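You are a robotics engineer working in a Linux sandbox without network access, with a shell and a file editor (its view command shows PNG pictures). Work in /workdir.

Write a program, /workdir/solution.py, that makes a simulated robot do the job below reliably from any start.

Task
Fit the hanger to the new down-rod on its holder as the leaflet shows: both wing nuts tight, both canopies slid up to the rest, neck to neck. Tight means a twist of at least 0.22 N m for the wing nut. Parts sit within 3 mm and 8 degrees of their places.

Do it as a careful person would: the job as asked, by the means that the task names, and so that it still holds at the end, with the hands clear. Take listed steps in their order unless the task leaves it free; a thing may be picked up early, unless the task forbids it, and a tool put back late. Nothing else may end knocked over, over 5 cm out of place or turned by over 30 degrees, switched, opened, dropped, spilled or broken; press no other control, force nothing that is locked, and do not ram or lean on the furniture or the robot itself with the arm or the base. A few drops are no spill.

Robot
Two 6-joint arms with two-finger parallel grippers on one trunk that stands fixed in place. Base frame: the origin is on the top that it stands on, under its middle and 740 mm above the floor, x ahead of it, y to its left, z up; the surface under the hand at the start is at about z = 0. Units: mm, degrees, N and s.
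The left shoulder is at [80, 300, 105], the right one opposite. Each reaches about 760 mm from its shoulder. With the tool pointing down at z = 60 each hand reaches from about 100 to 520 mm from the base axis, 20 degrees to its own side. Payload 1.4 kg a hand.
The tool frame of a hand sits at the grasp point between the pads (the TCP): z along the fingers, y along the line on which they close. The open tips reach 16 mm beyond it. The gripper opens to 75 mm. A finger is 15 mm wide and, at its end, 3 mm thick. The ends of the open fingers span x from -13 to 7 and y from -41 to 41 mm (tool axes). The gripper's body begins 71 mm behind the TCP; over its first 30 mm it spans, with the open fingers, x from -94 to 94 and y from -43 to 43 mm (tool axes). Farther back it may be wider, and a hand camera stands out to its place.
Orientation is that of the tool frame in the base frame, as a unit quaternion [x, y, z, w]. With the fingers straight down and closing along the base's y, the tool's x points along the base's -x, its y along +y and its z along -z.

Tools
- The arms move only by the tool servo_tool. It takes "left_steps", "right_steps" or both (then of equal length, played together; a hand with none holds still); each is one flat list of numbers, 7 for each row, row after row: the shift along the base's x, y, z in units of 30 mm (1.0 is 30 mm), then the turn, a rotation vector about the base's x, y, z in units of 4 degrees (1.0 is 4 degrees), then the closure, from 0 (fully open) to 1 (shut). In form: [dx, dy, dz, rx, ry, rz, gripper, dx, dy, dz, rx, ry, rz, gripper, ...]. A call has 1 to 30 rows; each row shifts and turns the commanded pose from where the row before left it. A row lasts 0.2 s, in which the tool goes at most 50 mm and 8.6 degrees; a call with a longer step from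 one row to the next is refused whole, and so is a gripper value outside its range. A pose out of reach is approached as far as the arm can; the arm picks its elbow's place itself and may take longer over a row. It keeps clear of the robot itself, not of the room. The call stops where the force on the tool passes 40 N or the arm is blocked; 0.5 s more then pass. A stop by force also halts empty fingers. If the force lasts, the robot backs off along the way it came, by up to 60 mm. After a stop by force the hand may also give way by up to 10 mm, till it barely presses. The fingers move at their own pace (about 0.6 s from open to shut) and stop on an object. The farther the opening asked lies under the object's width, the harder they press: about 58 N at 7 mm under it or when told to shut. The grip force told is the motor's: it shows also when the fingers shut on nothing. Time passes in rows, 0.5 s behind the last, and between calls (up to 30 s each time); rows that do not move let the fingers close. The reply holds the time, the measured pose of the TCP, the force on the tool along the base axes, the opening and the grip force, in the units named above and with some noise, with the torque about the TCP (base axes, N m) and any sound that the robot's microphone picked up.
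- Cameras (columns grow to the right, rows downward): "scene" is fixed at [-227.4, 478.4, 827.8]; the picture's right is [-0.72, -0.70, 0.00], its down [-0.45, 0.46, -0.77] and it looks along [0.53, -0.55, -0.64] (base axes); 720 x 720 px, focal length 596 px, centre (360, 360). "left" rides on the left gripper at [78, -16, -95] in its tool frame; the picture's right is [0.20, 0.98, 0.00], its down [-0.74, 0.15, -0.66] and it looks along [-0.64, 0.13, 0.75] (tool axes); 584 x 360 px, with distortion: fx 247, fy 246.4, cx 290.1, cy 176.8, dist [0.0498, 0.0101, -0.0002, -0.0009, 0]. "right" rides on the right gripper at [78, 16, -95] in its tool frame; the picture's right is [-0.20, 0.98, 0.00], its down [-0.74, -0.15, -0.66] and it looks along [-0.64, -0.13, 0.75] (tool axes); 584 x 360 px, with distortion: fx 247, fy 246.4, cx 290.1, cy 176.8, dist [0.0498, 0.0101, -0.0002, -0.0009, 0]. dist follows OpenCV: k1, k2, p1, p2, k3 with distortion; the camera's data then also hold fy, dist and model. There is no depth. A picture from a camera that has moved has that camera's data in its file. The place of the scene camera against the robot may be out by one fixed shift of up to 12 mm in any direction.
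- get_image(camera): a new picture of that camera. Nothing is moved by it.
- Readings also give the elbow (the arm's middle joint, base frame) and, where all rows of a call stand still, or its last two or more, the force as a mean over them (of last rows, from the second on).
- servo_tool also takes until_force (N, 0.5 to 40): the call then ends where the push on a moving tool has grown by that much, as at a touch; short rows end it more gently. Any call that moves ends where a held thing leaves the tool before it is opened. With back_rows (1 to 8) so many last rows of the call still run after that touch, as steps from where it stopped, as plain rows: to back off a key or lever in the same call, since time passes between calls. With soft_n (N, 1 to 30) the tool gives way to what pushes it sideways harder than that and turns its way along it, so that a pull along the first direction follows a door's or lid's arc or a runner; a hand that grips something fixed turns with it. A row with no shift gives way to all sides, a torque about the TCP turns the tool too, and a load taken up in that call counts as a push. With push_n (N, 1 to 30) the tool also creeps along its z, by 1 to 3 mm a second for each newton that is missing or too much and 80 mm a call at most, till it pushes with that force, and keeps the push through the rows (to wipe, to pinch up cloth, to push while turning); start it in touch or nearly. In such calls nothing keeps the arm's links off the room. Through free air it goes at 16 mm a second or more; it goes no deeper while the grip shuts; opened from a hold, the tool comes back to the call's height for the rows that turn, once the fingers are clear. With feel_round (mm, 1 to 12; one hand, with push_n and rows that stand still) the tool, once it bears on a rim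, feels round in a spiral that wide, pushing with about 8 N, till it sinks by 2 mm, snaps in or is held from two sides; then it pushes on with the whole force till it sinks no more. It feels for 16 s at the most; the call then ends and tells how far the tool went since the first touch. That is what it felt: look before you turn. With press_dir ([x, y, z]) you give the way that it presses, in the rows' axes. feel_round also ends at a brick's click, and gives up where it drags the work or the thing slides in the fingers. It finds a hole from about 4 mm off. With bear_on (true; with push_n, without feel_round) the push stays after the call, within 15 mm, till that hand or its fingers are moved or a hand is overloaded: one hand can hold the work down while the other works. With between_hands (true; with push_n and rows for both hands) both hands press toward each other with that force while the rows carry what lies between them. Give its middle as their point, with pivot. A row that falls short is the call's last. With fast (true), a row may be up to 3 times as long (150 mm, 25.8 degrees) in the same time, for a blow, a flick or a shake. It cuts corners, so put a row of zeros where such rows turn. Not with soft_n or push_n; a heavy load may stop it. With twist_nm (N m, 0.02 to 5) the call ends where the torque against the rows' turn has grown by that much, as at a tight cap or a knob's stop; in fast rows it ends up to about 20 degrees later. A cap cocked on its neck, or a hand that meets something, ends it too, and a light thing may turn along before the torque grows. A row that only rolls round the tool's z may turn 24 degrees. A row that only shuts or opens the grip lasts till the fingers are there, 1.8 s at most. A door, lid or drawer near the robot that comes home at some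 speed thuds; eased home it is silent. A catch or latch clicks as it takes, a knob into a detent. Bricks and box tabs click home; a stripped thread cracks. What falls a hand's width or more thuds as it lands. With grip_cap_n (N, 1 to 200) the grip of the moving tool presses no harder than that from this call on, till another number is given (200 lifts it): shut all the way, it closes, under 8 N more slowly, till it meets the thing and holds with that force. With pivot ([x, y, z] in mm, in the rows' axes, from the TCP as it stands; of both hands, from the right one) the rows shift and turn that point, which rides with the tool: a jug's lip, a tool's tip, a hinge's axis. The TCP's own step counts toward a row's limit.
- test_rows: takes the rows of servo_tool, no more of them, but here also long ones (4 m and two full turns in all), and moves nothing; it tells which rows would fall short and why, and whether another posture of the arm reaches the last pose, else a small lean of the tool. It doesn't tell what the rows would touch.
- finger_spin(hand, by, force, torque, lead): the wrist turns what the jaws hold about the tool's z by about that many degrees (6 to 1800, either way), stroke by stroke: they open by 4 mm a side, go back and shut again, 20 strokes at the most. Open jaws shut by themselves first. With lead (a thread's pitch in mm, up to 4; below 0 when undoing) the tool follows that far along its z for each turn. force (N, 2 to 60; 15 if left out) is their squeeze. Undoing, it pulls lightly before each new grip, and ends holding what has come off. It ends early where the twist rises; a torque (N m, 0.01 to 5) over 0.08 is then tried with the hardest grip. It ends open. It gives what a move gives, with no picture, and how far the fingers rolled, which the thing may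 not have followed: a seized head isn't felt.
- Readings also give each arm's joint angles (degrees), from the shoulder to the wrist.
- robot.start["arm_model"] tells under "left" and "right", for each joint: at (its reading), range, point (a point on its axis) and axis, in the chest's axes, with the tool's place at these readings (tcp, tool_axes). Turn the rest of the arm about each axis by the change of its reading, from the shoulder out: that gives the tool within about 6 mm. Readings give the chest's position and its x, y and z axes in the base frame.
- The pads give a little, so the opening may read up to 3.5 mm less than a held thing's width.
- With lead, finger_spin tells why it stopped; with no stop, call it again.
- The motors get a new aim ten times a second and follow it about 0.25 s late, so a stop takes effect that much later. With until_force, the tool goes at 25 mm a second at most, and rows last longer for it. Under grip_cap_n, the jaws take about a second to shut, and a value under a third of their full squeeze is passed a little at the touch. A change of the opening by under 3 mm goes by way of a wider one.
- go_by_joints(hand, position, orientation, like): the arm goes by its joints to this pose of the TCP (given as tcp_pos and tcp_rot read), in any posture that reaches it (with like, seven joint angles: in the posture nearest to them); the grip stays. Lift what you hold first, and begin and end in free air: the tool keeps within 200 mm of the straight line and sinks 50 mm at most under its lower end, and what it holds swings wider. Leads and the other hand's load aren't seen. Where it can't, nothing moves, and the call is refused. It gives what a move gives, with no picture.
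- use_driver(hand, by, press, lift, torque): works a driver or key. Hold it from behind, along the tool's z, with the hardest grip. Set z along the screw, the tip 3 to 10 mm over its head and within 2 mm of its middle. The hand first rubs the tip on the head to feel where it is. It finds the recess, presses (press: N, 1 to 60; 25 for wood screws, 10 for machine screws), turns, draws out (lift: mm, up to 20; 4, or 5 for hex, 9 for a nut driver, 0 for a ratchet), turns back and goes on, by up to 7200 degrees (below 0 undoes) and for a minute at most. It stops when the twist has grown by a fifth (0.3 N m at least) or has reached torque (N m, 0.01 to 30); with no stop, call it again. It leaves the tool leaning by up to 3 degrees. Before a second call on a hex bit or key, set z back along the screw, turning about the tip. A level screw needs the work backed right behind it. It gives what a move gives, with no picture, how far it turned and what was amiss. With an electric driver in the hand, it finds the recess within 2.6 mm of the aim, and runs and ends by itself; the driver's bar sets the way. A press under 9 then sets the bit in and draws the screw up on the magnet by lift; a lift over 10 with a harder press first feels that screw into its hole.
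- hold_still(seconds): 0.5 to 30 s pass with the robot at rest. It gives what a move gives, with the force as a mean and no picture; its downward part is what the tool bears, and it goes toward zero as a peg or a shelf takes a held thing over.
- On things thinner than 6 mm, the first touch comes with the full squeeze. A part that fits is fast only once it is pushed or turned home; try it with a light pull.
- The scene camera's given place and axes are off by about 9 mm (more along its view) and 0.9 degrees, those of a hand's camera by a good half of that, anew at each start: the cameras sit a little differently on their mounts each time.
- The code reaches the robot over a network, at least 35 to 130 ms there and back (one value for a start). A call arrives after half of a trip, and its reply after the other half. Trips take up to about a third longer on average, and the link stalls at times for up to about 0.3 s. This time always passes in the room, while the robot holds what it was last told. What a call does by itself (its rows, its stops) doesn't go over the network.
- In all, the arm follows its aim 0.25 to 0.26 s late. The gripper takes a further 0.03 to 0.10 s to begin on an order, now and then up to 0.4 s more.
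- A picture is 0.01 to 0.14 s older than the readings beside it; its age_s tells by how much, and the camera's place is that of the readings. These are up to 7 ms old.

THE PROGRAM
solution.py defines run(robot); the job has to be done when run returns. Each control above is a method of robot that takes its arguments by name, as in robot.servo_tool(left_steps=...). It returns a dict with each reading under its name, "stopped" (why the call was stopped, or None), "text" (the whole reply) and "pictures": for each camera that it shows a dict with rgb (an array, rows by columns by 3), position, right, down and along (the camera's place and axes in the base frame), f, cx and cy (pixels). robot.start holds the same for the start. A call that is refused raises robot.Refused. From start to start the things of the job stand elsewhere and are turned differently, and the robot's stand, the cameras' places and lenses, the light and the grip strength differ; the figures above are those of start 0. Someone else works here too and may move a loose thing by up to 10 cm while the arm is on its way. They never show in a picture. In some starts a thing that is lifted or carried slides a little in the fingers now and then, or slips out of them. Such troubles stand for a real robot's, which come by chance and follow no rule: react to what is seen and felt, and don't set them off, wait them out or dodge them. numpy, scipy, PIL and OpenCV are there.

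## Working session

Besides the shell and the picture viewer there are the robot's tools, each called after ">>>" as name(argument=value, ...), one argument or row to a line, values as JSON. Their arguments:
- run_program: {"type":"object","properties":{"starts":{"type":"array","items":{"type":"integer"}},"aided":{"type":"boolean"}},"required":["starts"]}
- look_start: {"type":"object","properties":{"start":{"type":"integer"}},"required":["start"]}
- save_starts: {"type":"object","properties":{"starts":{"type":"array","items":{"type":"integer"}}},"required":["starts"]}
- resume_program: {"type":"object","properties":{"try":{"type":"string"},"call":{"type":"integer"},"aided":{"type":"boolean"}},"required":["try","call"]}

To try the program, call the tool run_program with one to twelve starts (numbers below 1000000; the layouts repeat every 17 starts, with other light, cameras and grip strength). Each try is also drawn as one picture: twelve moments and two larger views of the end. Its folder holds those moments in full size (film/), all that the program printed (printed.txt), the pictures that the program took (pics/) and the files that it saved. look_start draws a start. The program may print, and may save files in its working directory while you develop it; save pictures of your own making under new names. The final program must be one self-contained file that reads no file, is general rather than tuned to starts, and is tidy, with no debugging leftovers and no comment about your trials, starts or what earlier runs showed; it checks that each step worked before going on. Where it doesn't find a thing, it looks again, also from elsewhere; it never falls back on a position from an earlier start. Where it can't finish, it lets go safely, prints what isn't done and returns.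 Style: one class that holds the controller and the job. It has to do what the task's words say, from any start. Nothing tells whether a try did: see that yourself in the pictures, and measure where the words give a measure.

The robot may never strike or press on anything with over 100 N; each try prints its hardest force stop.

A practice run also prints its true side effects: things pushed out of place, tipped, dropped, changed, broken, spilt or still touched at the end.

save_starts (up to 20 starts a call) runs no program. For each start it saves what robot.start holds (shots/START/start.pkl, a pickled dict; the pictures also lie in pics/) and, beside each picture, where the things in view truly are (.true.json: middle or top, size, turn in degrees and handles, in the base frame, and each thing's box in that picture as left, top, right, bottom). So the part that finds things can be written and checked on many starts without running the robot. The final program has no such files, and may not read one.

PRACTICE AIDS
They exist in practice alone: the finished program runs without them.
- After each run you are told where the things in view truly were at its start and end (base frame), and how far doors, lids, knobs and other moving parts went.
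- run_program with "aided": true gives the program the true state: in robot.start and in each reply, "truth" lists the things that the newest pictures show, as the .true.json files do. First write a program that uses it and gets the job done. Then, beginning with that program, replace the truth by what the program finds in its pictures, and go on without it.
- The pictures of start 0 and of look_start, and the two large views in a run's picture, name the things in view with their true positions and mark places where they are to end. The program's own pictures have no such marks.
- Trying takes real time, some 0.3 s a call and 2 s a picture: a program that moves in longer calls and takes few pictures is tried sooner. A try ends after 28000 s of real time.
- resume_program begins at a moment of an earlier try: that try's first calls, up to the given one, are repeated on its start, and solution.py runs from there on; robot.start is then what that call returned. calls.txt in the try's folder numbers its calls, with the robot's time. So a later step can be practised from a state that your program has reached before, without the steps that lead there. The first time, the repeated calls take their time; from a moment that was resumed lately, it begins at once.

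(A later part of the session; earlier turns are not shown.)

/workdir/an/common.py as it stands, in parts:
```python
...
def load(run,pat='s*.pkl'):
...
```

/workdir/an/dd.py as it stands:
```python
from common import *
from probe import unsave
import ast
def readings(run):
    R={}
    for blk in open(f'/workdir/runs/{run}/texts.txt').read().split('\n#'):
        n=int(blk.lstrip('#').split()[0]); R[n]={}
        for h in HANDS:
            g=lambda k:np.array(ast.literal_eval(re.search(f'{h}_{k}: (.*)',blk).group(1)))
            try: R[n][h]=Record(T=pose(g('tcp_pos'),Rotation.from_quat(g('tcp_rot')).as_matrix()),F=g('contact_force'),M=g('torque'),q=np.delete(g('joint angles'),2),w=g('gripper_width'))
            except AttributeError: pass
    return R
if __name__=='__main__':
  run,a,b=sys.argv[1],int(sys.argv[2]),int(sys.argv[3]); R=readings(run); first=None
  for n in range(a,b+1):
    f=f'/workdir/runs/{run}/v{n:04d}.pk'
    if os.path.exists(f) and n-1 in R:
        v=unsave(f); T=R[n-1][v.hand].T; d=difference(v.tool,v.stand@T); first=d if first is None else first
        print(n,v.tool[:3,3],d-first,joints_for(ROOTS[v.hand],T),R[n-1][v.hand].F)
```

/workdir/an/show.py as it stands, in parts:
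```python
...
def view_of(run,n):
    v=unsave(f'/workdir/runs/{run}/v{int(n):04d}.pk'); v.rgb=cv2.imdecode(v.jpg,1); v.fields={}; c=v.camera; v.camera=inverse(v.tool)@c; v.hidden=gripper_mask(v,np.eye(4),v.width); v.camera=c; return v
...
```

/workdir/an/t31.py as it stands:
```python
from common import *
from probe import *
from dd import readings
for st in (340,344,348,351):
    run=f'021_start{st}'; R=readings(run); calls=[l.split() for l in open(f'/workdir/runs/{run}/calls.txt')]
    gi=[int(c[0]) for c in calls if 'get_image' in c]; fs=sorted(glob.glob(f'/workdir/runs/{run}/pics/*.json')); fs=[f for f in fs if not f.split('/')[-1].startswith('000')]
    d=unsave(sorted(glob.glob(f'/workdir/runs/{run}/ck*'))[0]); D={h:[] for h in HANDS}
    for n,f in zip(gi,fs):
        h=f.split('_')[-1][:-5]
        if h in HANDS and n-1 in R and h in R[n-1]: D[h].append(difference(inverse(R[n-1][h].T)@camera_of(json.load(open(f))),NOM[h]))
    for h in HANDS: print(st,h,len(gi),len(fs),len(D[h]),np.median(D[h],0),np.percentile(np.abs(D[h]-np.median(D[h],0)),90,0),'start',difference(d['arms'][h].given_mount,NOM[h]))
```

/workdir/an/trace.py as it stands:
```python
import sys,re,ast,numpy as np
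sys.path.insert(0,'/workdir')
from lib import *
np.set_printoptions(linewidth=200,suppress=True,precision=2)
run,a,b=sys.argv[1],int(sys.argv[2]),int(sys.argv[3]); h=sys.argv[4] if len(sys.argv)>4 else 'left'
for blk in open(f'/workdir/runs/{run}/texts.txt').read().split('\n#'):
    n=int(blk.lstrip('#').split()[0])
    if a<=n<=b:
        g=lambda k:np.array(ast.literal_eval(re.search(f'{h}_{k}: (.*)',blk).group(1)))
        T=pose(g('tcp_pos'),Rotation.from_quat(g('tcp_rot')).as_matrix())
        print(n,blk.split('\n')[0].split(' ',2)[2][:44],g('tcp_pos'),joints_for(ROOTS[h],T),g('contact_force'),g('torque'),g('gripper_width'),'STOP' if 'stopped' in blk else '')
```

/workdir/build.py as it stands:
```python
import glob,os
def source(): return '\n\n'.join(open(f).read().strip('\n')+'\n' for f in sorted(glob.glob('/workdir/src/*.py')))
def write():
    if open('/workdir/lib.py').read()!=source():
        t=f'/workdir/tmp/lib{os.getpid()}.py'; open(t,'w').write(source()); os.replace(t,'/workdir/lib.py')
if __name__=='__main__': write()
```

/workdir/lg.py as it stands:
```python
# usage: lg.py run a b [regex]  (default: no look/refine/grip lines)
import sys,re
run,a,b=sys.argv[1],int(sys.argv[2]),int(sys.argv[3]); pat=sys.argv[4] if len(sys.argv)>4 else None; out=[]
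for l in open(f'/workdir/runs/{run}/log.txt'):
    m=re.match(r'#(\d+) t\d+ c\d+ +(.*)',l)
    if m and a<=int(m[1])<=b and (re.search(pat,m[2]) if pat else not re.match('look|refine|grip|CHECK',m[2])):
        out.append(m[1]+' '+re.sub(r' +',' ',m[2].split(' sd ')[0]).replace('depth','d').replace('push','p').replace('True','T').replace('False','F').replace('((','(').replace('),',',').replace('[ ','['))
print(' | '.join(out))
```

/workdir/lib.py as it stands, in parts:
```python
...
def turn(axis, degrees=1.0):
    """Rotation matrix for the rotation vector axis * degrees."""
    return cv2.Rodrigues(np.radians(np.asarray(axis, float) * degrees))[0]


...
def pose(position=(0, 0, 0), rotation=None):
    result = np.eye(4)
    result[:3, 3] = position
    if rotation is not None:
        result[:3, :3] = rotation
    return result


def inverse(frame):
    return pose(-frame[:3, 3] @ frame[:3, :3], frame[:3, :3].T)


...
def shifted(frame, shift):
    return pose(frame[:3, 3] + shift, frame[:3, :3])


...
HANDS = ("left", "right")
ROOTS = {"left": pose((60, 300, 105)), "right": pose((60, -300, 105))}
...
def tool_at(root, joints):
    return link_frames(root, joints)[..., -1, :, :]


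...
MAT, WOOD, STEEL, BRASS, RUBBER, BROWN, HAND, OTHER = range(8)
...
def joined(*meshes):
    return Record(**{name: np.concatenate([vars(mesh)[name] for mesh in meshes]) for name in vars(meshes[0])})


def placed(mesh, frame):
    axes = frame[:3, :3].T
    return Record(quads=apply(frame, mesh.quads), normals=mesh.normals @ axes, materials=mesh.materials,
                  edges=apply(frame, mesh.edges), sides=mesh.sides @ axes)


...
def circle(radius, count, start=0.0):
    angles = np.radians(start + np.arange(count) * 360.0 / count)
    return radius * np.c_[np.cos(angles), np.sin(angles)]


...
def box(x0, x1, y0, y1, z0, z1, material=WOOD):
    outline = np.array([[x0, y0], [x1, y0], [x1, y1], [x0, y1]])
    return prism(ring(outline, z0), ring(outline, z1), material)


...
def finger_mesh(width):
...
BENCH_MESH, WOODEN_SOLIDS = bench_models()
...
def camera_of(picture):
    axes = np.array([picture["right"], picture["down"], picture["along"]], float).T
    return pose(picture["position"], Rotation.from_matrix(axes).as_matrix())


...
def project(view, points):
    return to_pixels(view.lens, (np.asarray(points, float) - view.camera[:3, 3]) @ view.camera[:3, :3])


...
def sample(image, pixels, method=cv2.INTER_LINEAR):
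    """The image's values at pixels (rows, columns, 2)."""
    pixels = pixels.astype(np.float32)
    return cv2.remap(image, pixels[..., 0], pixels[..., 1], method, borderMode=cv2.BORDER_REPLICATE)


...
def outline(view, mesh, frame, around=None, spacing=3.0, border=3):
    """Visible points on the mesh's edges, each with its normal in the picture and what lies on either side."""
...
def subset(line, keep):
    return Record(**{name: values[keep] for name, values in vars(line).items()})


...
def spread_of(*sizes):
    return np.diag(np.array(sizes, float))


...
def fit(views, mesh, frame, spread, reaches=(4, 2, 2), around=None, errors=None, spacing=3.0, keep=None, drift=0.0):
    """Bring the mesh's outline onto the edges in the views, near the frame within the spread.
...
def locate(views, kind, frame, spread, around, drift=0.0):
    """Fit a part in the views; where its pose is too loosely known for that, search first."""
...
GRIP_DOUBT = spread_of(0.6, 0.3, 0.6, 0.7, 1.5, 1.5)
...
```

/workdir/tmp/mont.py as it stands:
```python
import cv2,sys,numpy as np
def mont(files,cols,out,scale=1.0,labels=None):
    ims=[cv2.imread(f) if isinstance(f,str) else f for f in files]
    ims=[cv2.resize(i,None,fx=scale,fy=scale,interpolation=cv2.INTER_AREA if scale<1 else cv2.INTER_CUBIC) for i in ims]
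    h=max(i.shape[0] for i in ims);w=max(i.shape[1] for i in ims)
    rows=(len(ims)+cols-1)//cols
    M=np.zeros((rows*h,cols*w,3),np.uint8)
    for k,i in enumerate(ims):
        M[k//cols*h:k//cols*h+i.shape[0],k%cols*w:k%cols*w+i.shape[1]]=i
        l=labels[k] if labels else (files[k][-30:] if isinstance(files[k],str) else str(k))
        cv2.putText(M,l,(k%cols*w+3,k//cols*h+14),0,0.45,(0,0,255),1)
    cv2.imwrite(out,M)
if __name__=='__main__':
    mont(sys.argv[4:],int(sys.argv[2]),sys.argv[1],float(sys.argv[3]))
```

```bash
cd /workdir/an && sed -i "s/fs=sorted(glob.glob(f'\/workdir\/runs\/{run}\/pics\/\*.json'));/fs=sorted(glob.glob(f'\/workdir\/runs\/{run}\/pics\/*.json'),key=lambda f:int(f.split('\/')[-1].split('_')[0]));/; s/for n,f in zip(gi,fs):/for n,f in ((int(f.split('\/')[-1].split('_')[0]),f) for f in fs):/" t31.py && python t31.py; ls ../runs/021_start348/pics | sed -n 9,20p | tr '\n' ' '
```

```text
340 left 352 352 72 [ 110.35 -175.24   -3.07    1.29    0.67  -20.44] [230.37 277.26 137.61  85.73  57.58 139.9 ] start [ 1.35 -0.39  0.42  0.07  0.02  0.  ]
340 right 352 352 164 [-5.51  0.56 -3.55 -0.65  0.14 -0.56] [199.69 401.11 116.66  68.82  55.59 139.01] start [-0.33 -1.88 -0.14 -0.13  0.14  0.02]
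344 left 302 302 178 [-17.24  -9.94   1.85  -1.45   0.    -0.11] [264.77 374.03 137.37  44.81  43.52 146.19] start [-0.8   0.31  0.09 -0.08  0.05 -0.11]
344 right 302 302 18 [125.04 234.42 -11.12 -23.01   5.22 -65.53] [252.07 239.58 143.03  66.77  57.54 176.44] start [-2.46  0.05  2.92  0.06  0.03 -0.18]
348 left 386 386 198 [-5.91 -0.12  4.56 -0.19 -0.57 -0.12] [258.47 217.08 144.88  44.72  38.65 160.18] start [ 1.15 -1.09  0.26  0.05 -0.05  0.01]
348 right 386 386 15 [ 95.54 137.25 -18.49 -11.79  13.29  -0.94] [205.09 310.91 114.09  43.38  43.37 149.35] start [-0.44 -1.52 -0.29 -0.03  0.01  0.11]
351 left 458 458 137 [-5.85 -0.17 -0.79 -0.24 -0.14 -0.96] [242.44 255.19  96.64  53.52  42.78 140.67] start [ 1.53 -0.75 -0.04  0.1  -0.01 -0.05]
351 right 458 458 132 [-9.1   1.82 -5.12  0.55  1.5  -0.1 ] [230.06 248.74 118.44  24.17  48.27 172.42] start [-5.57 -2.98  6.24 -0.01 -0.02 -0.02]
004_left.json 004_left.png 005_right.json 005_right.png 007_left.json 007_left.png 008_right.json 008_right.png 010_left.json 010_left.png 011_right.json 011_right.png 
```

```bash
cd /workdir/an && sed -i "s/for n,f in ((int(f.split('\/')\[-1\].split('_')\[0\]),f) for f in fs):/for n,f in zip(gi,fs):/" t31.py && python t31.py
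```

```text
340 left 352 352 108 [ 0.68 -0.53 -0.15 -0.01  0.06  0.03] [1.29 1.48 0.7  0.11 0.09 0.08] start [ 1.35 -0.39  0.42  0.07  0.02  0.  ]
340 right 352 352 239 [-0.04 -0.95 -0.29  0.01  0.06  0.03] [1.18 0.96 0.67 0.11 0.09 0.08] start [-0.33 -1.88 -0.14 -0.13  0.14  0.02]
344 left 302 302 257 [-0.21  0.22  0.26 -0.02  0.03 -0.06] [0.93 1.3  0.56 0.12 0.1  0.08] start [-0.8   0.31  0.09 -0.08  0.05 -0.11]
344 right 302 302 40 [-2.52 -1.06  3.12  0.    0.06 -0.09] [1.02 0.83 0.6  0.1  0.1  0.1 ] start [-2.46  0.05  2.92  0.06  0.03 -0.18]
348 left 386 386 355 [0.95 0.27 0.15 0.02 0.06 0.03] [1.64 1.28 0.63 0.11 0.13 0.08] start [ 1.15 -1.09  0.26  0.05 -0.05  0.01]
348 right 386 386 25 [-0.49 -0.46 -0.05 -0.02  0.    0.01] [1.43 0.94 0.52 0.13 0.1  0.08] start [-0.44 -1.52 -0.29 -0.03  0.01  0.11]
351 left 458 458 220 [ 1.08 -0.2  -0.13  0.02  0.03 -0.  ] [1.9  1.63 0.77 0.11 0.12 0.08] start [ 1.53 -0.75 -0.04  0.1  -0.01 -0.05]
351 right 458 458 233 [-6.26 -1.16  5.73 -0.03  0.   -0.04] [1.97 1.06 0.79 0.1  0.09 0.08] start [-5.57 -2.98  6.24 -0.01 -0.02 -0.02]
```

```bash
cd /workdir/an && cat > t32.py <<'E'
from common import *
from probe import *
from dd import readings
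for st in (340,341,344,348,351,353):
    run=f'021_start{st}'; R=readings(run); calls=[l.split() for l in open(f'/workdir/runs/{run}/calls.txt')]
    gi=[int(c[0]) for c in calls if 'get_image' in c]; fs=sorted(glob.glob(f'/workdir/runs/{run}/pics/*.json'),key=lambda f:int(f.split('/')[-1].split('_')[0])); fs=[f for f in fs if not f.split('/')[-1].startswith('000')]
    D={h:[] for h in HANDS}
    for n,f in zip(gi,fs):
        h=f.split('_')[-1][:-5]
        if h in HANDS and n-1 in R and h in R[n-1]: D[h].append((R[n-1][h],camera_of(json.load(open(f)))))
    for h in HANDS:
        A=np.concatenate([np.c_[r.T[:3,:3],np.eye(3)] for r,C in D[h]]); y=np.concatenate([C[:3,3]-r.T[:3,3] for r,C in D[h]]); x=np.linalg.lstsq(A,y,rcond=None)[0]; e=(y-A@x).reshape(-1,3)
        K=np.array([r.T[:3,3]-tool_at(ROOTS[h],r.q)[:3,3] for r,C in D[h]])
        print(st,h,len(D[h]),'m',x[:3],'b',x[3:],'res',np.percentile(np.abs(e),68,0),'tcp-FK',K.mean(0),K.std(0))
E
python t32.py
```

```text
340 left 108 m [ 77.84 -16.15 -94.84] b [-1.02 -0.59  0.44] res [0.16 0.17 0.15] tcp-FK [  -8.98 -242.42 -139.26] [ 51.22 261.35  94.54]
340 right 239 m [ 77.86  16.15 -94.91] b [ 0.4  -0.98 -0.29] res [0.17 0.19 0.21] tcp-FK [ 51.02 154.22 -98.92] [109.58  58.87  76.01]
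341 left 290 m [ 77.84 -16.15 -94.88] b [ 0.05 -1.25  0.39] res [0.19 0.18 0.15] tcp-FK [  32.75   86.   -134.19] [ 62.33 297.03  74.81]
341 right 67 m [ 77.87  16.11 -94.85] b [ 1.04 -0.08 -0.23] res [0.2  0.18 0.19] tcp-FK [   2.17  169.3  -103.4 ] [72.97 63.51 96.96]
344 left 257 m [ 77.86 -16.14 -94.96] b [1.04 0.32 0.28] res [0.17 0.18 0.16] tcp-FK [  19.16   95.09 -131.3 ] [ 71.31 288.54  70.77]
344 right 40 m [ 75.18  15.6  -91.79] b [-0.2   0.91 -0.21] res [0.2  0.16 0.14] tcp-FK [ -37.9   168.93 -102.72] [76.04 70.92 84.41]
348 left 355 m [ 77.84 -16.15 -94.94] b [-0.84 -0.84  0.31] res [0.18 0.18 0.15] tcp-FK [  -2.39  -14.06 -124.26] [ 54.16 187.86  80.2 ]
348 right 25 m [ 77.86  16.17 -94.95] b [ 0.58 -0.81 -0.32] res [0.22 0.17 0.14] tcp-FK [  24.66  141.75 -103.17] [103.26  89.85  89.41]
351 left 220 m [ 77.87 -16.15 -94.93] b [-1.33 -0.8   0.45] res [0.18 0.14 0.15] tcp-FK [ -38.28 -280.66 -117.12] [ 49.56 197.7   90.4 ]
351 right 233 m [ 72.66  15.02 -88.75] b [ 0.53 -1.26 -0.37] res [0.18 0.16 0.17] tcp-FK [ 74.63 176.82 -63.46] [82.17 56.66 88.5 ]
353 left 296 m [ 77.88 -16.15 -94.91] b [-0.49 -1.21  0.4 ] res [0.19 0.17 0.15] tcp-FK [ 42.08 183.45 -71.81] [ 79.1  213.17  54.46]
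353 right 22 m [ 77.87  16.1  -94.89] b [ 0.98 -0.52 -0.29] res [0.2  0.17 0.18] tcp-FK [  9.4  153.65 -93.14] [96.93 89.32 89.83]
```

```bash
cd /workdir/an && sed -i "s/,'tcp-FK',K.mean(0),K.std(0))/,np.percentile(np.linalg.norm(e,axis=1),[90,98,100]),Rotation.from_matrix([r.T[:3,:3].T@C[:3,:3] for r,C in D[h]]).as_rotvec(degrees=True).std(0))/; s/'m',x\[:3\],'b',x\[3:\],//" t32.py && python t32.py | sed -n '1,4p;7p;9,11p'; cd ..; for s in 341 344; do grep -n -i -E "stopped|out of reach|short" runs/021_start$s/texts.txt | cut -c1-260; done
```

```text
340 left 108 res [0.16 0.17 0.15] [0.42 0.55 0.71] [0.07 0.07 0.05]
340 right 239 res [0.17 0.19 0.21] [0.46 0.58 0.88] [0.07 0.07 0.05]
341 left 290 res [0.19 0.18 0.15] [0.43 0.54 1.2 ] [0.09 0.08 0.06]
341 right 67 res [0.2  0.18 0.19] [0.45 0.6  0.82] [0.08 0.08 0.06]
348 left 355 res [0.18 0.18 0.15] [0.44 0.57 1.57] [0.08 0.07 0.06]
351 left 220 res [0.18 0.14 0.15] [0.41 0.55 0.93] [0.08 0.07 0.06]
351 right 233 res [0.18 0.16 0.17] [0.43 0.57 0.99] [0.07 0.06 0.05]
353 left 296 res [0.19 0.17 0.15] [0.44 0.53 0.63] [0.06 0.07 0.05]
6989:stopped in row 4 (left hand): the held thing left the tool; the commanded pose is now the measured one
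10205:stopped in row 8 (left hand): the torque grew by the amount asked; the commanded pose is now the measured one
12341:stopped in row 3 (left hand): the torque grew by the amount asked; the commanded pose is now the measured one
16385:stopped in row 11 (left hand): the torque grew by the amount asked; the commanded pose is now the measured one
17942:stopped in row 8 (right hand): the held thing left the tool; the commanded pose is now the measured one
1421:stopped in row 9 (left hand): the held thing left the tool; the commanded pose is now the measured one
5343:stopped in row 10 (left hand): the held thing left the tool; the commanded pose is now the measured one
9409:stopped in row 9 (left hand): the torque grew by the amount asked; the commanded pose is now the measured one
10510:stopped in row 3 (left hand): the torque grew by the amount asked; the commanded pose is now the measured one
11657:stopped in row 3 (left hand): the torque grew by the amount asked; the commanded pose is now the measured one
12804:stopped in row 3 (left hand): the torque grew by the amount asked; the commanded pose is now the measured one
13951:stopped in row 3 (left hand): the torque grew by the amount asked; the commanded pose is now the measured one
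15098:stopped in row 3 (left hand): the torque grew by the amount asked; the commanded pose is now the measured one
16245:stopped in row 3 (left hand): the torque grew by the amount asked; the commanded pose is now the measured one
20132:stopped in row 4 (left hand): the torque grew by the amount asked; the commanded pose is now the measured one
```

```bash
cd /workdir && python lg.py 021_start340 535 620 | cut -c1-1500; python lg.py 021_start340 560 600 'refine washer|PLAN'; cd an; python trace.py 021_start340 487 504 right | cut -c1-150; python show.py 021_start340 486 491 493 495 498 500 both r=30 s=300 c=6
```

```text
538 p 2.5 d 2.89 off 0.71 | 539 p 5.5 d 6.54 off 0.77 | 540 try 6 d 3.13 off 1.09 | 545 p 2.5 d 2.81 off 1.89 | 546 p 5.5 d 4.93 off 1.73 | 547 try 7 d 2.76 off 2.47 | 552 p 2.5 d 2.2 off 2.36 | 553 p 5.5 d 5.94 off 1.52 | 554 try 8 d 3.58 off 4.58 | 559 p 2.5 d 2.79 off 1.45 | 560 p 5.5 d 5.61 off 1.85 | 561 try 9 d 4.08 off 6.59 | 566 p 2.5 d 2.83 off 1.86 | 567 p 5.5 d 5.77 off 1.46 | 568 try 10 d 4.42 off 1.91 | 569 down 10.5 9.08 2.55 | 570 down 12.2 11.18 1.92 | 571 home 11.2 10.59 2.17 | 574 PLAN wing nut right 2.73 9.2 F 38.6 [0. 0. 1.] [0. -64. 76.] 120 | 588 p 3 d 2.37 off 0.22 | 589 try 0 d 1.55 off 0.65 | 594 nut 0 0 [0.27 -63.58 82.72] 91.57 | 599 nut 1 1 [0.27 -63.58 82.41] 91.94 | 604 nut 2 0 [0.05 -63.39 82.16] 88.17 | 610 nut 3 1 [0.05 -63.39 81.86] 91.79 | 615 nut 4 0 [0.01 -63.41 81.46] 91.06 | 620 nut 5 1 [0.01 -63.41 81.15] 91.67
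574 refine washer T 0.4 50 [0.33 0.53 -0.24 -0.46 1.06 -0.05] [0.3 -63.78 66.27] | 574 PLAN wing nut right 2.73 9.2 F 38.6 [0. 0. 1.] [0. -64. 76.] 120
487 {'right_steps': 2} [321.9 166.7  38.6] [61.24 48.34 56.91 49.16  5.82 15.79] [-4.1 -8.2 -1.6] [-0.07 -0.03 -0.08] 33.8 
488 {'right_steps': 3} [323.5 167.6  36.4] [61.16 48.93 56.34 49.19  5.9  15.8 ] [-5.2 -9.8  1.8] [0.05 0.03 0.  ] 33.8 
489 {'right_steps': 2, 'grip_cap_n': 12} [324.2 168.5  36.9] [61.1  48.99 56.19 49.06  5.77 15.76] [-3.6 -5.9  2. ] [-0.02  0.02 -0.03] 21.5 
490 {'right_steps': 8} [326.  167.6  62.7] [60.89 49.11 50.13 54.89  5.77 15.66] [-1.5 -1.3 -0.3] [-0.01 -0.03  0.01] 21.5 
492 {'right_steps': 15} [457.4 -42.3 116. ] [35.06 36.41 58.62 66.9  16.98 48.11] [-6.1 -4.9 -3.2] [0.03 0.01 0.05] 21.5 
494 {'right_steps': 5} [457.4 -39.2 103.4] [35.45 35.87 62.49 63.14 17.23 48.28] [6.  4.8 1.1] [0.02 0.07 0.02] 21.5 
496 {'right_steps': 5} [459.8 -41.2  98. ] [35.06 35.72 63.99 61.55 17.16 48.24] [6.2 4.8 1.4] [-0.05  0.05 -0.01] 21.5 
497 {'right_steps': 4} [458.  -39.9  94.3] [35.29 35.59 65.02 60.79 17.11 48.25] [6.9 5.  0.9] [-0.04  0.03  0.06] 21.5 
499 {'right_steps': 27} [441.3 -38.1 120.8] [ 50.38  15.46 110.04   4.48  58.08  39.35] [2.2 3.4 0.9] [0.   0.06 0.  ] 21.5 
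501 {'right_steps': 7} [447.1 -44.4 139.6] [ 49.38  13.67 109.06   4.71  58.07  37.28] [2.4 4.8 0.6] [-0.06 -0.02 -0.05] 21.5 
503 {'right_steps': 7} [441.4 -38.9 133.6] [ 50.55  13.96 110.4    3.09  58.8   37.78] [0.3 0.1 2.2] [-0.07  0.1   0.11] 21.5 
504 {'right_steps': 4} [440.5 -39.1 130.2] [ 50.7   14.21 110.93   2.48  59.13  37.84] [ 0.7 -0.1  2.4] [-0.02  0.05  0.07] 21.5 
```

View /workdir/tmp/a.png

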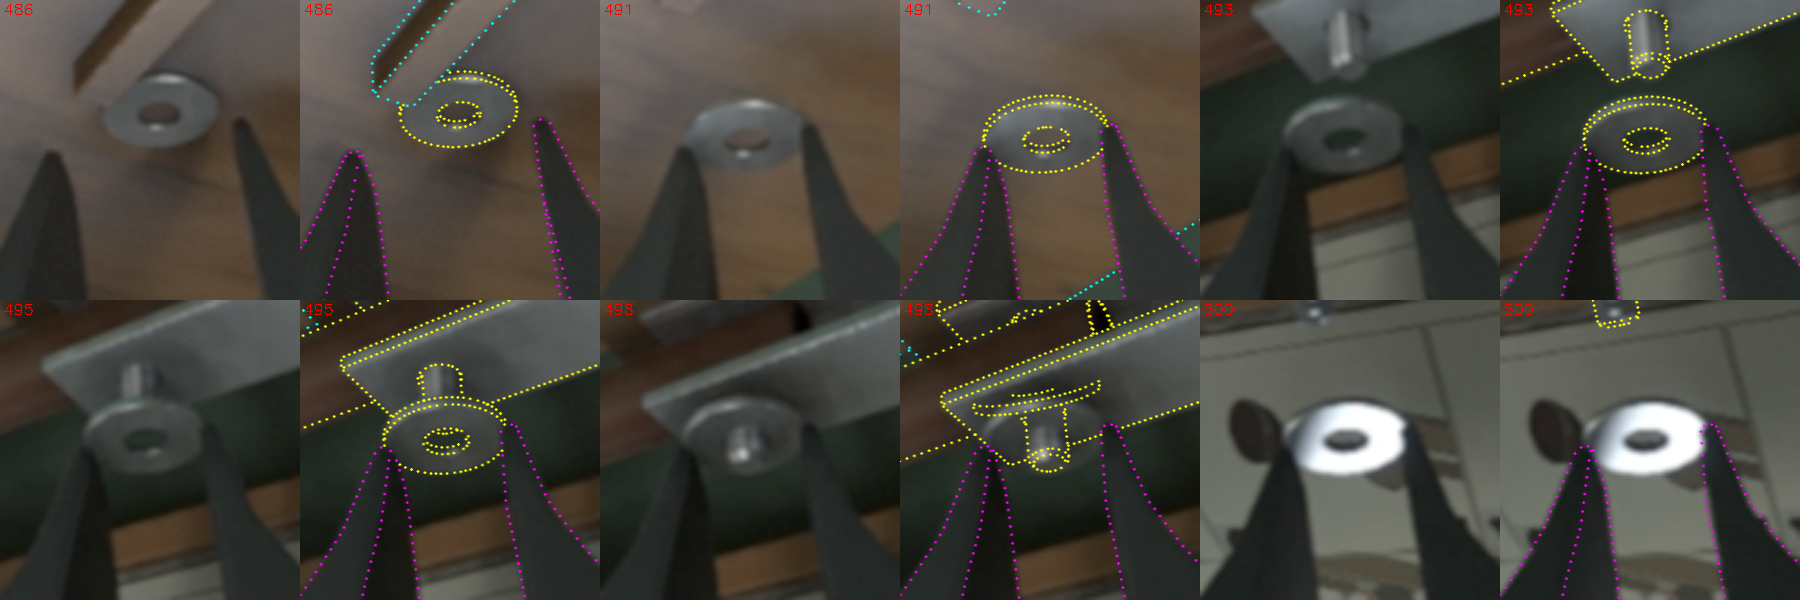

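```bash
cd /workdir/an && cat > blur.py <<'E'
from common import *
from probe import *
from show import view_of
def blur_of(v):
    c=Record(rgb=v.rgb,lens=v.lens,camera=inverse(v.tool)@v.camera,hidden=None,fields={})
    L=outline(c,finger_mesh(v.width),np.eye(4),spacing=2); L=subset(L,(L.materials[:,0]!=L.materials[:,1])&(L.points[:,2]>-30))
    steps=np.arange(-12,12.1)/2; P=sample(v.rgb,L.pixels[:,None]+steps[:,None]*L.normals[:,None],cv2.INTER_CUBIC).astype(float).mean(2)
    g=np.abs(P[:,2:]-P[:,:-2]); rise=np.abs(P[:,-3:].mean(1)-P[:,:3].mean(1)); k=rise>25
    return (rise/g[:,6:-6].max(1))[k]/2.5
for run in sorted(glob.glob('/workdir/runs/021_*')+glob.glob('/workdir/runs/019_*')):
    run=run.split('/')[-1]; S={h:[] for h in 'lr'}; N={h:[] for h in 'lr'}
    for l in open(f'/workdir/runs/{run}/log.txt'):
        m=re.match(r'#(\d+) .* look (.) 1 (\S+) (\d+)',l)
        if m and int(m[4])>150: S[m[2]].append(float(m[3])); N[m[2]].append(int(m[1]))
    out=[]
    for h in 'lr':
        V=[view_of(run,n) for n in N[h][:6]]
        if not V: continue
        g=V[0].rgb.astype(np.float32).mean(2); noise=np.median(np.abs(g-cv2.medianBlur(g,3)).ravel()+0)*1.5
        out.append(f'{h} share {np.median(S[h]):.2f} blur {np.median(np.concatenate([blur_of(v) for v in V])):.2f} noise {noise:.1f} mean {np.mean([v.rgb.mean() for v in V]):.0f}')
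    print(run,' | '.join(out))
E
python blur.py
```

```text
019_start221 l share 0.76 blur 0.75 noise 0.5 mean 125 | r share 0.82 blur 0.42 noise 0.5 mean 97
019_start222 l share 0.80 blur 0.75 noise 0.5 mean 134 | r share 0.83 blur 0.45 noise 0.5 mean 139
019_start225 l share 0.83 blur 0.47 noise 0.5 mean 91 | r share 0.80 blur 0.52 noise 0.5 mean 108
019_start229 l share 0.84 blur 0.46 noise 0.5 mean 107 | r share 0.74 blur 0.65 noise 0.5 mean 122
019_start234 l share 0.77 blur 0.62 noise 0.5 mean 106 | r share 0.74 blur 0.78 noise 0.5 mean 115
019_start235 l share 0.76 blur 0.60 noise 0.5 mean 91 | r share 0.65 blur 0.83 noise 0.5 mean 113
019_start237 l share 0.79 blur 0.65 noise 0.5 mean 87 | r share 0.80 blur 0.60 noise 0.5 mean 115
021_start340 l share 0.75 blur 0.61 noise 0.5 mean 87 | r share 0.67 blur 0.94 noise 0.5 mean 108
021_start341 l share 0.76 blur 0.79 noise 0.5 mean 104 | r share 0.71 blur 0.63 noise 0.5 mean 144
021_start344 l share 0.73 blur 0.63 noise 0.5 mean 83 | r share 0.68 blur 0.83 noise 0.5 mean 123
021_start348 l share 0.76 blur 0.56 noise 0.5 mean 90 | r share 0.75 blur 0.70 noise 0.5 mean 117
021_start351 l share 0.75 blur 0.66 noise 0.5 mean 98 | r share 0.69 blur 0.59 noise 0.5 mean 139
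021_start353 l share 0.83 blur 0.45 noise 0.5 mean 107 | r share 0.80 blur 0.51 noise 0.5 mean 130/workdir/an/blur.py:9: RuntimeWarning: divide by zero encountered in divide
  return (rise/g[:,6:-6].max(1))[k]/2.5
```

```bash
cd /workdir/an && cat > sharp.py <<'E'
from common import *
from probe import *
from show import view_of
def sharpen(rgb,k,s=1.2): return cv2.addWeighted(rgb,1+k,cv2.GaussianBlur(rgb,(0,0),s),-k,0)
def close_view(v,kind,grip):
    fingers=finger_mesh(v.width); around=joined(fingers,box(-900,900,-900,900,300,301,OTHER))
    c=Record(rgb=v.rgb,lens=v.lens,camera=inverse(v.tool)@v.camera,hidden=None,fields={})
    band=np.zeros(v.rgb.shape[:2],np.uint8); band[int(project(c,[[-5,-40,-60],[-5,40,-60]])[:,1].min())-12:]=1
    for p in outline(c,fingers,np.eye(4),placed(kind.mesh,grip),spacing=1).pixels: cv2.circle(band,tuple(p.round().astype(int).tolist()),1,1,-1)
    c.hidden=band; return c,around
if __name__=='__main__':
  rng=np.random.default_rng(0)
  for run,h,lo,hi in (('021_start340','right',0,497),('021_start341','left',0,900),('021_start344','left',0,900),('021_start353','left',0,900)):
    V=[]
    for f in sorted(glob.glob(f'/workdir/runs/{run}/v*.pk'))[::1 if h=='right' else 5]:
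        n=int(f[-7:-3])
        if lo<=n<=hi:
            v=view_of(run,n)
            if v.hand==h and v.anchored and v.load: V.append(v)
    V=V[-24:]
    for k in (0,0.4,0.8,1.3,2):
        B,G,F,BF=[],[],[],[]
        for v in V:
            w=Record(**vars(v)); w.rgb=sharpen(v.rgb,k); w.fields={}
            B.append(fit([w],BENCH_MESH,np.eye(4),spread_of(.3,.3,.3,.05,.05,.05),(3,2),joined(*[placed(t.kind.mesh,t.frame) for t in v.things]),spacing=4).share)
            BF.append(fit([w],BENCH_MESH,pose((13,11,0),turn(Z,4)),spread_of(.3,.3,.3,.05,.05,.05),(3,2),joined(*[placed(t.kind.mesh,t.frame) for t in v.things]),spacing=4).share)
            kind=v.load.thing.kind; c,ar=close_view(w,kind,v.load.grip); G.append(locate([c],kind,v.load.grip,GRIP_DOUBT,ar).share)
            F.append(locate([c],kind,shifted(v.load.grip,[9,0,14]),GRIP_DOUBT,ar).share)
        print(run,h,len(V),k,'bench %.2f false %.2f | grip %.2f p15 %.2f false %.2f p90 %.2f'%(np.mean(B),np.mean(BF),np.mean(G),np.percentile(G,15),np.mean(F),np.percentile(F,90)))
E
python sharp.py
```

```text
021_start340 right 24 0 bench 0.67 false 0.08 | grip 0.64 p15 0.55 false 0.18 p90 0.23
021_start340 right 24 0.4 bench 0.73 false 0.09 | grip 0.70 p15 0.61 false 0.19 p90 0.26
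021_start340 right 24 0.8 bench 0.76 false 0.09 | grip 0.74 p15 0.65 false 0.21 p90 0.28
021_start340 right 24 1.3 bench 0.80 false 0.10 | grip 0.78 p15 0.70 false 0.23 p90 0.30
021_start340 right 24 2 bench 0.83 false 0.11 | grip 0.82 p15 0.74 false 0.27 p90 0.34
021_start341 left 24 0 bench 0.77 false 0.07 | grip 0.64 p15 0.53 false 0.21 p90 0.36
021_start341 left 24 0.4 bench 0.80 false 0.07 | grip 0.69 p15 0.59 false 0.23 p90 0.37
021_start341 left 24 0.8 bench 0.82 false 0.08 | grip 0.73 p15 0.63 false 0.24 p90 0.38
021_start341 left 24 1.3 bench 0.83 false 0.08 | grip 0.77 p15 0.67 false 0.27 p90 0.39
021_start341 left 24 2 bench 0.85 false 0.09 | grip 0.81 p15 0.73 false 0.30 p90 0.40
021_start344 left 13 0 bench 0.74 false 0.06 | grip 0.64 p15 0.48 false 0.17 p90 0.31
021_start344 left 13 0.4 bench 0.77 false 0.07 | grip 0.69 p15 0.54 false 0.18 p90 0.32
021_start344 left 13 0.8 bench 0.79 false 0.07 | grip 0.73 p15 0.62 false 0.21 p90 0.33
021_start344 left 13 1.3 bench 0.81 false 0.08 | grip 0.77 p15 0.68 false 0.23 p90 0.34
021_start344 left 13 2 bench 0.84 false 0.09 | grip 0.81 p15 0.72 false 0.26 p90 0.36
021_start353 left 24 0 bench 0.84 false 0.04 | grip 0.81 p15 0.75 false 0.17 p90 0.34
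021_start353 left 24 0.4 bench 0.85 false 0.05 | grip 0.85 p15 0.79 false 0.19 p90 0.35
021_start353 left 24 0.8 bench 0.86 false 0.06 | grip 0.87 p15 0.82 false 0.20 p90 0.37
021_start353 left 24 1.3 bench 0.87 false 0.06 | grip 0.89 p15 0.85 false 0.23 p90 0.39
021_start353 left 24 2 bench 0.88 false 0.07 | grip 0.91 p15 0.86 false 0.25 p90 0.43
```

```bash
cd /workdir && python lg.py 021_start353 97 156; echo; python lg.py 021_start353 97 147 '^grip' | cut -c1-1500; echo; python lg.py 021_start353 541 725| cut -c1-1500
```

```text
97 found strap [-137.92 -13.7 13.08] 0.98 T | 97 found reel [-234.08 -173.29 8.74] 0.93 F | 97 found washer [-39.71 117.67 8.81] 0.99 F | 97 found washer [-104.75 179.97 8.77] 0.98 F | 97 found bolt [-124.95 279.37 20.95] 0.58 F | 97 found bolt [-80.15 288.09 20.83] 0.58 F | 97 found wing nut [-246.01 64.55 8.81] 0.74 F | 97 found wing nut [-286.57 118.49 8.72] 0.72 F | 97 found bush [29.09 44.09 9.12] 0.7 F | 97 stand [5.75 3.11 -0.43] | 97 PLAN bolt left 0.43 5.5 F 7.8 [0. 0. 1.] [0. 0. 55.5] 0 | 112 p 2.5 d 0.64 off 3.18 | 113 p 5.5 d 1.32 off 4.14 | 118 p 2.5 d 0.45 off 1.61 | 123 p 2.5 d 0.55 off 0.86 | 128 p 2.5 d 0.73 off 2.83 | 129 p 5.5 d 1.2 off 3.5 | 134 p 2.5 d 0.69 off 0.94 | 135 p 5.5 d 1.75 off 0.73 | 140 p 2.5 d 0.48 off 3.27 | 145 p 2.5 d 0.49 off 7.85 | 147 TROUBLE Trouble the bolt lies badly in the fingers | 156 PLAN bolt left 0.42 5.5 F 7.8 [0. 0. 1.] [0. 0. 55.5] 0

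106 grip T [(0.62, 32, (0.65, 31)] [0.19 -0.01 0.11 0.01 -0.26 -0.13] | 109 grip T [(0.84, 29)] [-0.03 0.11 -0. -0.11 -0.01 -0.25] | 111 grip T [(0.84, 29)] [0.01 0.01 -0. -0.02 -0.03 0.03] | 115 grip T [(0.88, 31)] [0.06 0.02 0.02 -0.02 -0.15 0.01] | 117 grip T [(0.87, 31)] [0.01 0.01 0.02 -0. -0.16 -0.04] | 120 grip T [(0.92, 31)] [-0.02 -0. -0.01 -0.03 0.15 0.01] | 122 grip T [(0.9, 31)] [0.01 0. 0.01 -0. -0.06 0.04] | 125 grip T [(0.86, 32)] [0.01 -0.06 0. 0.04 -0.03 0.25] | 127 grip T [(0.88, 31)] [-0.02 0.05 -0.01 -0.01 0.02 -0.28] | 131 grip T [(0.93, 31)] [-0. 0.03 -0.01 -0.05 -0.04 -0.04] | 133 grip T [(0.88, 31)] [-0. -0.01 0.02 0.01 -0.01 0.07] | 137 grip T [(0.94, 30)] [-0.01 -0.01 -0.02 0.03 -0.08 0.08] | 139 grip T [(0.89, 30)] [-0.01 0.01 -0.01 0.01 0.02 -0.18] | 142 grip T [(0.92, 28)] [-0.04 -0.01 -0.02 0.01 0.2 0.06] | 144 grip T [(0.89, 29)] [-0.02 -0.02 0.02 -0.01 -0.24 0.03] | 147 grip T [(0.88, 30)] [0.02 0.01 0.01 -0.01 -0.02 -0.01]

541 PLAN reel left 0.52 33.5 F 40.0 [0. 0. 1.] [0. 0. 52.] 0 | 555 p 2.5 d 3.11 off 1.2 | 556 p 5.5 d 6.68 off 0.73 | 557 try 0 d 6.56 off 1.77 | 558 down 10.5 9.81 1.04 | 559 down 15.5 14.88 1.64 | 560 down 20.5 16.21 2.39 | 563 down 18.71 16.03 2.33 | 564 down 23.71 17.14 2.93 | 567 down 19.64 16.32 1.08 | 570 down 18.82 15.73 2.46 | 573 down 18.23 15.56 2.14 | 574 down 23.23 17.1 2.93 | 577 down 19.6 15.95 3.44 | 580 down 18.45 16.42 3.33 | 581 down 23.45 17.25 3.42 | 584 down 19.75 16.04 3.35 | 587 down 18.54 15.73 2.07 | 590 down 18.23 15.81 1.8 | 591 down 23.23 17.36 3.22 | 594 down 19.86 16.24 1.98 | 597 down 18.74 16.19 3.79 | 600 down 18.69 16.3 1.41 | 601 down 23.69 17.47 1.66 | 604 down 19.97 16.11 2.41 | 607 down 18.61 16.33 1.48 | 608 down 23.61 17.48 2.55 | 608 TROUBLE Trouble the reel jams | 617 PLAN reel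 left 0.52 33.5 F 40.0 [0. 0. 1.] [0. 0. 52.] 0 | 631 p 2.5 d 3.08 off 0.66 | 632 p 5.5 d 5.86 off 1.85 | 633 try 0 d 6.31 off 3.7 | 638 p 2.5 d 2.63 off 0.38 | 639 p 5.5 d 6.71 off 0.61 | 640 try 1 d 6.86 off 2.07 | 641 down 10.5 8.63 2.13 | 642 down 15.5 14.96 0.17 | 643 down 20.5 16.35 2.88 | 646 down 18.85 15.75 2.74 | 649 down 18.25 15.85 1.15 | 650 down 23.25 17.13 2.27 | 653 down 19.63 15.7 1.61 | 656 down 18.2 15.52 0.89 | 657 down 23.2 16.73 2.18 | 660 down 19.23 15.76 0.5 | 663 down 18.26 15.39 1.68 | 666 down 17.89 15.18 2.32 | 667 down 22.89 16.89 2.63 | 670 down 19.39 15.83 2.3 | 673 down 18.33 15.28 3.03 | 676 down 17.78 15.5 0.68 | 677 down 22.78
```

```bash
cd /workdir && python lg.py 021_start340 1040 1300 | sed 's/\[0. 0. 1.\]//g'; echo; python lg.py 021_start341 1060 1310| sed 's/\[0. 0. 1.\]//g'; echo; python lg.py 021_start344 1160 1400| sed 's/\[0. 0. 1.\]//g'
```

```text
1042 twist 4.3 0.22 13.7 | 1043 twist 3.03 0.23 13.7 | 1046 nut 23 1 [0.81 0.22 75.65] 93.03 | 1048 twist 94.74 0.26 37.6 | 1049 twist 92.41 0.23 37.6 | 1050 twist 90.81 0.26 37.6 | 1051 twist 89.24 0.29 37.6 | 1052 twist 87.35 0.32 37.6 | 1053 twist 85.84 0.32 37.6 | 1054 twist 84.45 0.35 37.6 | 1055 twist 83.25 0.38 37.6 | 1056 twist 82.14 0.39 37.6 | 1057 twist 81.26 0.41 37.6 | 1058 twist 80.11 0.39 37.6 | 1059 twist 78.99 0.41 37.6 | 1060 twist 77.7 0.41 37.6 | 1069 nut 0 0 [-0.09 -63.33 73.54] 89.15 | 1072 twist 88.1 0.39 14.1 | 1073 twist 86.77 0.36 14.1 | 1074 twist 85.08 0.33 14.1 | 1075 twist 83.5 0.31 14.1 | 1076 twist 81.81 0.27 14.0 | 1077 twist 79.88 0.26 14.0 | 1078 twist 77.65 0.2 13.5 | 1079 twist 75.4 0.18 13.4 | 1080 twist 72.88 0.17 13.4 | 1081 twist 70.18 0.13 13.2 | 1082 twist 67.7 0.18 13.2 | 1083 twist 65.82 0.36 13.2 | 1084 twist 64.82 0.39 13.2 | 1085 twist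 63.82 0.44 13.2 | 1086 twist 63.46 0.51 13.3 | 1088 PLAN canopy right 1.32 96.5 F 27.0  [0. -246.6 52.5] 0 | 1103 p 2.5 d 0.54 off 0.95 | 1108 p 2.5 d 1.67 off 0.63 | 1109 p 5.5 d 5.0 off 0.61 | 1110 try 1 d 4.24 off 0.66 | 1111 down 13.5 12.34 0.68 | 1112 down 21.5 20.63 0.59 | 1113 down 29.5 29.1 0.94 | 1114 down 37.5 35.46 1.6 | 1115 down 45.5 44.68 0.1 | 1116 down 53.5 51.81 0.96 | 1117 down 61.5 61.05 0.65 | 1118 down 69.5 68.11 0.77 | 1119 down 77.5 76.88 0.24 | 1120 down 85.5 83.85 0.59 | 1121 down 93.5 92.15 0.44 | 1122 down 99.0 96.93 0.62 | 1123 home 96.5 97.12 1.23 | 1126 PLAN canopy right 2.65 76.8 F 3.0  [0. -298.6 52.5] 0 | 1140 p 2.5 d 1.43 off 1.88 | 1141 p 5.5 d 2.18 off 1.55 | 1146 p 2.5 d 1.4 off 1.54 | 1147 p 5.5 d 2.01 off 1.95 | 1152 p 2.5 d 1.41 off 0.84 | 1153 p 5.5 d 2.2 off 2.52 | 1158 p 2.5 d 0.96 off 0.95 | 1159 p 5.5 d 2.03 off 1.29 | 1164 p 2.5 d 1.37 off 0.61 | 1165 p 5.5 d 2.16 off 1.04 | 1170 p 2.5 d 1.24 off 1.66 | 1171 p 5.5 d 2.0 off 2.46 | 1176 p 2.5 d 1.2 off 1.0 | 1177 p 5.5 d 2.05 off 1.47 | 1182 p 2.5 d 2.11 off 2.35 | 1183 p 5.5 d 4.55 off 3.43 | 1184 try 7 d 3.51 off 4.56 | 1189 p 2.5 d 1.62 off 0.75 | 1190 p 5.5 d 2.5 off 0.94 | 1195 p 2.5 d 1.44 off 2.49 | 1196 p 5.5 d 3.46 off 3.43 | 1201 p 2.5 d 1.26 off 0.5 | 1202 p 5.5 d 2.27 off 1.2 | 1207 p 2.5 d 1.9 off 1.7 | 1208 p 5.5 d 3.64 off 3.41 | 1209 try 11 d 1.99 off 3.9 | 1214 p 2.5 d 1.51 off 1.63 | 1215 p 5.5 d 1.99 off 1.26 | 1220 p 2.5 d 1.04 off 0.71 | 1221 p 5.5 d 2.05 off 1.11 | 1223 TROUBLE Trouble the canopy does not go onto its place | 1232 PLAN canopy right 0.32 76.8 F 3.0  [0. -298.6 52.5] 0 | 1246 p 2.5 d 1.38 off 1.06 | 1247 p 5.5 d 2.61 off 0.32 | 1252 p 2.5 d 1.61 off 0.46 | 1253 p 5.5 d 4.84 off 0.41 | 1254 try 1 d 3.89 off 0.82 | 1255 down 13.5 12.92 0.61 |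 1256 down 21.5 20.63 0.26 | 1257 down 29.5 29.46 0.3 | 1258 down 37.5 36.79 0.42 | 1259 down 45.5 45.14 0.31 | 1260 down 53.5 53.44 0.62 | 1261 down 61.5 61.78 0.36 | 1262 down 69.5 69.08 0.37 | 1263 down 77.5 77.02 0.25 | 1264 down 79.3 77.85 0.23 | 1265 home 76.8 76.61 0.78 | 1269 END

1065 nut 0 1 [-0.19 -63.62 75.94] 95.0 | 1067 twist 96.69 0.63 37.5 | 1068 twist 96.17 0.73 37.5 | 1070 PLAN canopy right 1.73 0.0 F 3.0  [-280. -360. 25.5] 0 | 1083 TROUBLE Trouble the hand was stopped | 1102 found canopy [-289.88 -357.04 25.86] 0.56 F | 1102 PLAN canopy left 1.73 96.5 F 27.0  [0. -246.6 52.5] 0 | 1117 p 2.5 d -0.75 off 3.57 | 1122 p 2.5 d 0.59 off 2.49 | 1127 p 2.5 d 0.1 off 2.03 | 1132 p 2.5 d 0.65 off 2.39 | 1133 p 5.5 d 1.75 off 1.88 | 1138 p 2.5 d 1.65 off 0.43 | 1139 p 5.5 d 2.33 off 0.68 | 1144 p 2.5 d 0.02 off 1.68 | 1149 p 2.5 d 1.49 off 0.56 | 1150 p 5.5 d 2.6 off 1.02 | 1155 p 2.5 d 0.28 off 1.73 | 1160 p 2.5 d 3.07 off 1.59 | 1161 p 5.5 d 6.32 off 1.3 | 1162 try 8 d 5.29 off 0.84 | 1163 down 13.5 12.75 1.86 | 1164 down 21.5 22.26 1.79 | 1165 down 29.5 30.05 1.93 | 1166 down 37.5 38.19 1.74 | 1167 down 45.5 46.2 1.89 | 1168 down 53.5 52.49 1.87 | 1169 down 61.5 60.57 1.76 | 1170 down 69.5 69.31 2.09 | 1171 down 77.5 76.77 2.19 | 1172 down 85.5 85.69 1.86 | 1173 down 93.5 91.61 2.12 | 1174 down 99.0 97.19 2.03 | 1175 home 96.5 96.67 0.91 | 1178 PLAN canopy right 3.94 76.8 F 3.0  [0. -298.6 52.5] 0 | 1193 p 2.5 d -1.44 off 4.49 | 1198 p 2.5 d -0.55 off 4.22 | 1203 p 2.5 d -0.47 off 5.23 | 1208 p 2.5 d -0.08 off 0.42 | 1213 p 2.5 d 1.15 off 0.45 | 1214 p 5.5 d 4.87 off 0.77 | 1215 try 4 d 5.96 off 0.91 | 1216 down 13.5 13.14 0.56 | 1217 down 21.5 20.98 0.82 | 1218 down 29.5 28.33 0.93 | 1219 down 37.5 36.3 0.85 | 1220 down 45.5 43.26 0.52 | 1221 down 53.5 53.22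 1.42 | 1222 down 61.5 61.53 1.39 | 1223 down 69.5 69.24 1.77 | 1224 down 77.5 76.35 1.44 | 1225 down 79.3 77.23 1.53 | 1226 home 76.8 77.86 1.42 | 1229 PLAN p right 1.72 27.0 2.48 | 1238 down 79.3 74.28 1.7 | 1239 home 76.8 74.16 1.08 | 1242 PLAN p right 1.7 27.0 2.86 | 1250 down 79.3 74.48 1.53 | 1251 home 76.8 75.32 1.35 | 1254 PLAN p right 1.71 27.0 1.85 | 1262 down 79.3 76.31 1.45 | 1263 home 76.8 75.38 1.58 | 1266 PLAN p right 1.7 27.0 1.56 | 1274 down 79.3 76.14 1.72 | 1275 home 76.8 76.3 1.15 | 1278 PLAN p right 1.72 27.0 1.67 | 1286 down 79.3 76.45 2.07 | 1287 home 76.8 76.28 2.02 | 1290 PLAN p right 1.7 27.0 1.52 | 1298 down 79.3 76.12 1.58 | 1299 home 76.8 75.82 1.75 | 1303 END

1160 twist 73.69 0.21 14.2 | 1161 twist 73.35 0.19 14.2 | 1162 twist 72.98 0.2 14.2 | 1163 twist 72.61 0.18 14.2 | 1164 twist 72.15 0.2 14.2 | 1165 twist 71.78 0.22 14.2 | 1166 twist 71.3 0.21 14.2 | 1167 twist 71.1 0.17 14.2 | 1168 twist 70.72 0.21 14.2 | 1169 twist 70.38 0.25 14.2 | 1170 twist 70.03 0.18 14.2 | 1171 twist 69.65 0.23 14.2 | 1172 twist 69.36 0.14 14.2 | 1173 twist 69.04 0.19 14.2 | 1174 twist 68.77 0.23 14.2 | 1175 twist 68.42 0.22 14.2 | 1176 twist 68.03 0.21 14.2 | 1177 twist 67.86 0.2 14.2 | 1178 twist 67.55 0.2 14.2 | 1179 twist 67.2 0.2 14.2 | 1180 twist 66.83 0.22 14.2 | 1181 twist 66.64 0.19 14.2 | 1182 twist 66.5 0.2 14.2 | 1183 twist 66.2 0.22 14.2 | 1184 twist 65.86 0.2 14.2 | 1185 twist 65.67 0.22 14.2 | 1186 twist 65.38 0.2 14.2 | 1187 twist 65.22 0.2 14.2 | 1188 twist 64.93 0.18 14.2 | 1189 twist 64.67 0.17 14.2 | 1190 twist 64.39 0.2 14.2 | 1191 twist 64.09 0.21 14.2 | 1194 nut 23 0 [-0.22 -0.39 75.74] 63.04 | 1197 twist 63.33 0.29 14.0 | 1198 twist 62.37 0.34 14.0 | 1199 twist 61.43 0.29 14.0 | 1200 twist 60.33 0.3 14.0 | 1201 twist 59.34 0.28 14.0 | 1202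 twist 58.4 0.28 14.0 | 1203 twist 57.29 0.25 14.0 | 1204 twist 56.07 0.26 13.9 | 1205 twist 54.75 0.28 13.9 | 1206 twist 53.35 0.23 13.9 | 1207 twist 51.93 0.23 13.9 | 1208 twist 50.3 0.22 14.0 | 1209 twist 48.65 0.2 13.8 | 1210 twist 46.93 0.17 13.7 | 1211 twist 44.8 0.11 13.4 | 1212 twist 42.79 0.13 13.1 | 1213 twist 40.55 0.13 13.2 | 1214 twist 38.62 0.12 13.1 | 1215 twist 37.48 0.27 13.1 | 1216 twist 36.61 0.3 13.1 | 1217 twist 35.87 0.34 13.1 | 1218 twist 35.2 0.37 13.1 | 1219 twist 34.71 0.42 13.1 | 1220 twist 34.08 0.39 13.1 | 1221 twist 33.5 0.41 13.1 | 1222 twist 32.95 0.42 13.1 | 1230 nut 0 0 [-1.02 -63.74 76.06] 82.9 | 1232 twist 85.82 0.42 37.2 | 1233 twist 85.5 0.54 37.2 | 1235 PLAN canopy right 1.75 0.0 F 3.0  [-300. -360. 25.5] 0 | 1251 PLAN canopy left 1.73 96.5 F 27.0  [0. -246.6 52.5] 0 | 1266 p 2.5 d 0.5 off 3.42 | 1271 p 2.5 d -0.49 off 3.96 | 1276 p 2.5 d -0.63 off 3.9 | 1281 p 2.5 d 1.48 off 1.67 | 1282 p 5.5 d 2.31 off 2.0 | 1287 p 2.5 d 1.01 off 1.1 | 1288 p 5.5 d 2.29 off 1.49 | 1293 p 2.5 d -0.45 off 2.99 | 1298 p 2.5 d 0.17 off 1.37 | 1303 p 2.5 d -0.6 off 2.38 | 1308 p 2.5 d 2.72 off 2.16 | 1309 p 5.5 d 5.7 off 1.66 | 1310 try 8 d 6.82 off 1.03 | 1311 down 13.5 13.74 1.73 | 1312 down 21.5 20.05 1.61 | 1313 down 29.5 29.44 1.89 | 1314 down 37.5 38.39 1.91 | 1315 down 45.5 46.23 2.27 | 1316 down 53.5 53.63 1.58 | 1317 down 61.5 61.0 2.14 | 1318 down 69.5 68.42 1.22 | 1319 down 77.5 77.15 1.55 | 1320 down 85.5 83.81 1.45 | 1321 down 93.5 92.36 1.53 | 1322 down 99.0 97.08 1.31 | 1323 home 96.5 96.29 1.43 | 1326 PLAN canopy right 3.99 76.8 F 3.0  [0. -298.6 52.5] 0 | 1341 p 2.5 d -0.52 off 5.59 | 1346 p 2.5 d -0.53 off 4.9 | 1351 p 2.5 d 2.75 off 0.58 | 1352 p 5.5 d 6.46 off 1.31 | 1353 try 2 d 7.23 off 0.24 | 1354 down 13.5 14.41 1.13 | 1355 down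 21.5 21.19 1.07 | 1356 down 29.5 29.28 1.05 | 1357 down 37.5 37.41 0.93 | 1358 down 45.5 44.05 0.93 | 1359 down 53.5 52.82 1.3 | 1360 down 61.5 61.05 0.77 | 1361 down 69.5 70.08 0.99 | 1362 down 77.5 76.72 1.46 | 1363 down 79.3 77.61 1.49 | 1364 home 76.8 78.09 1.75 | 1368 END
```

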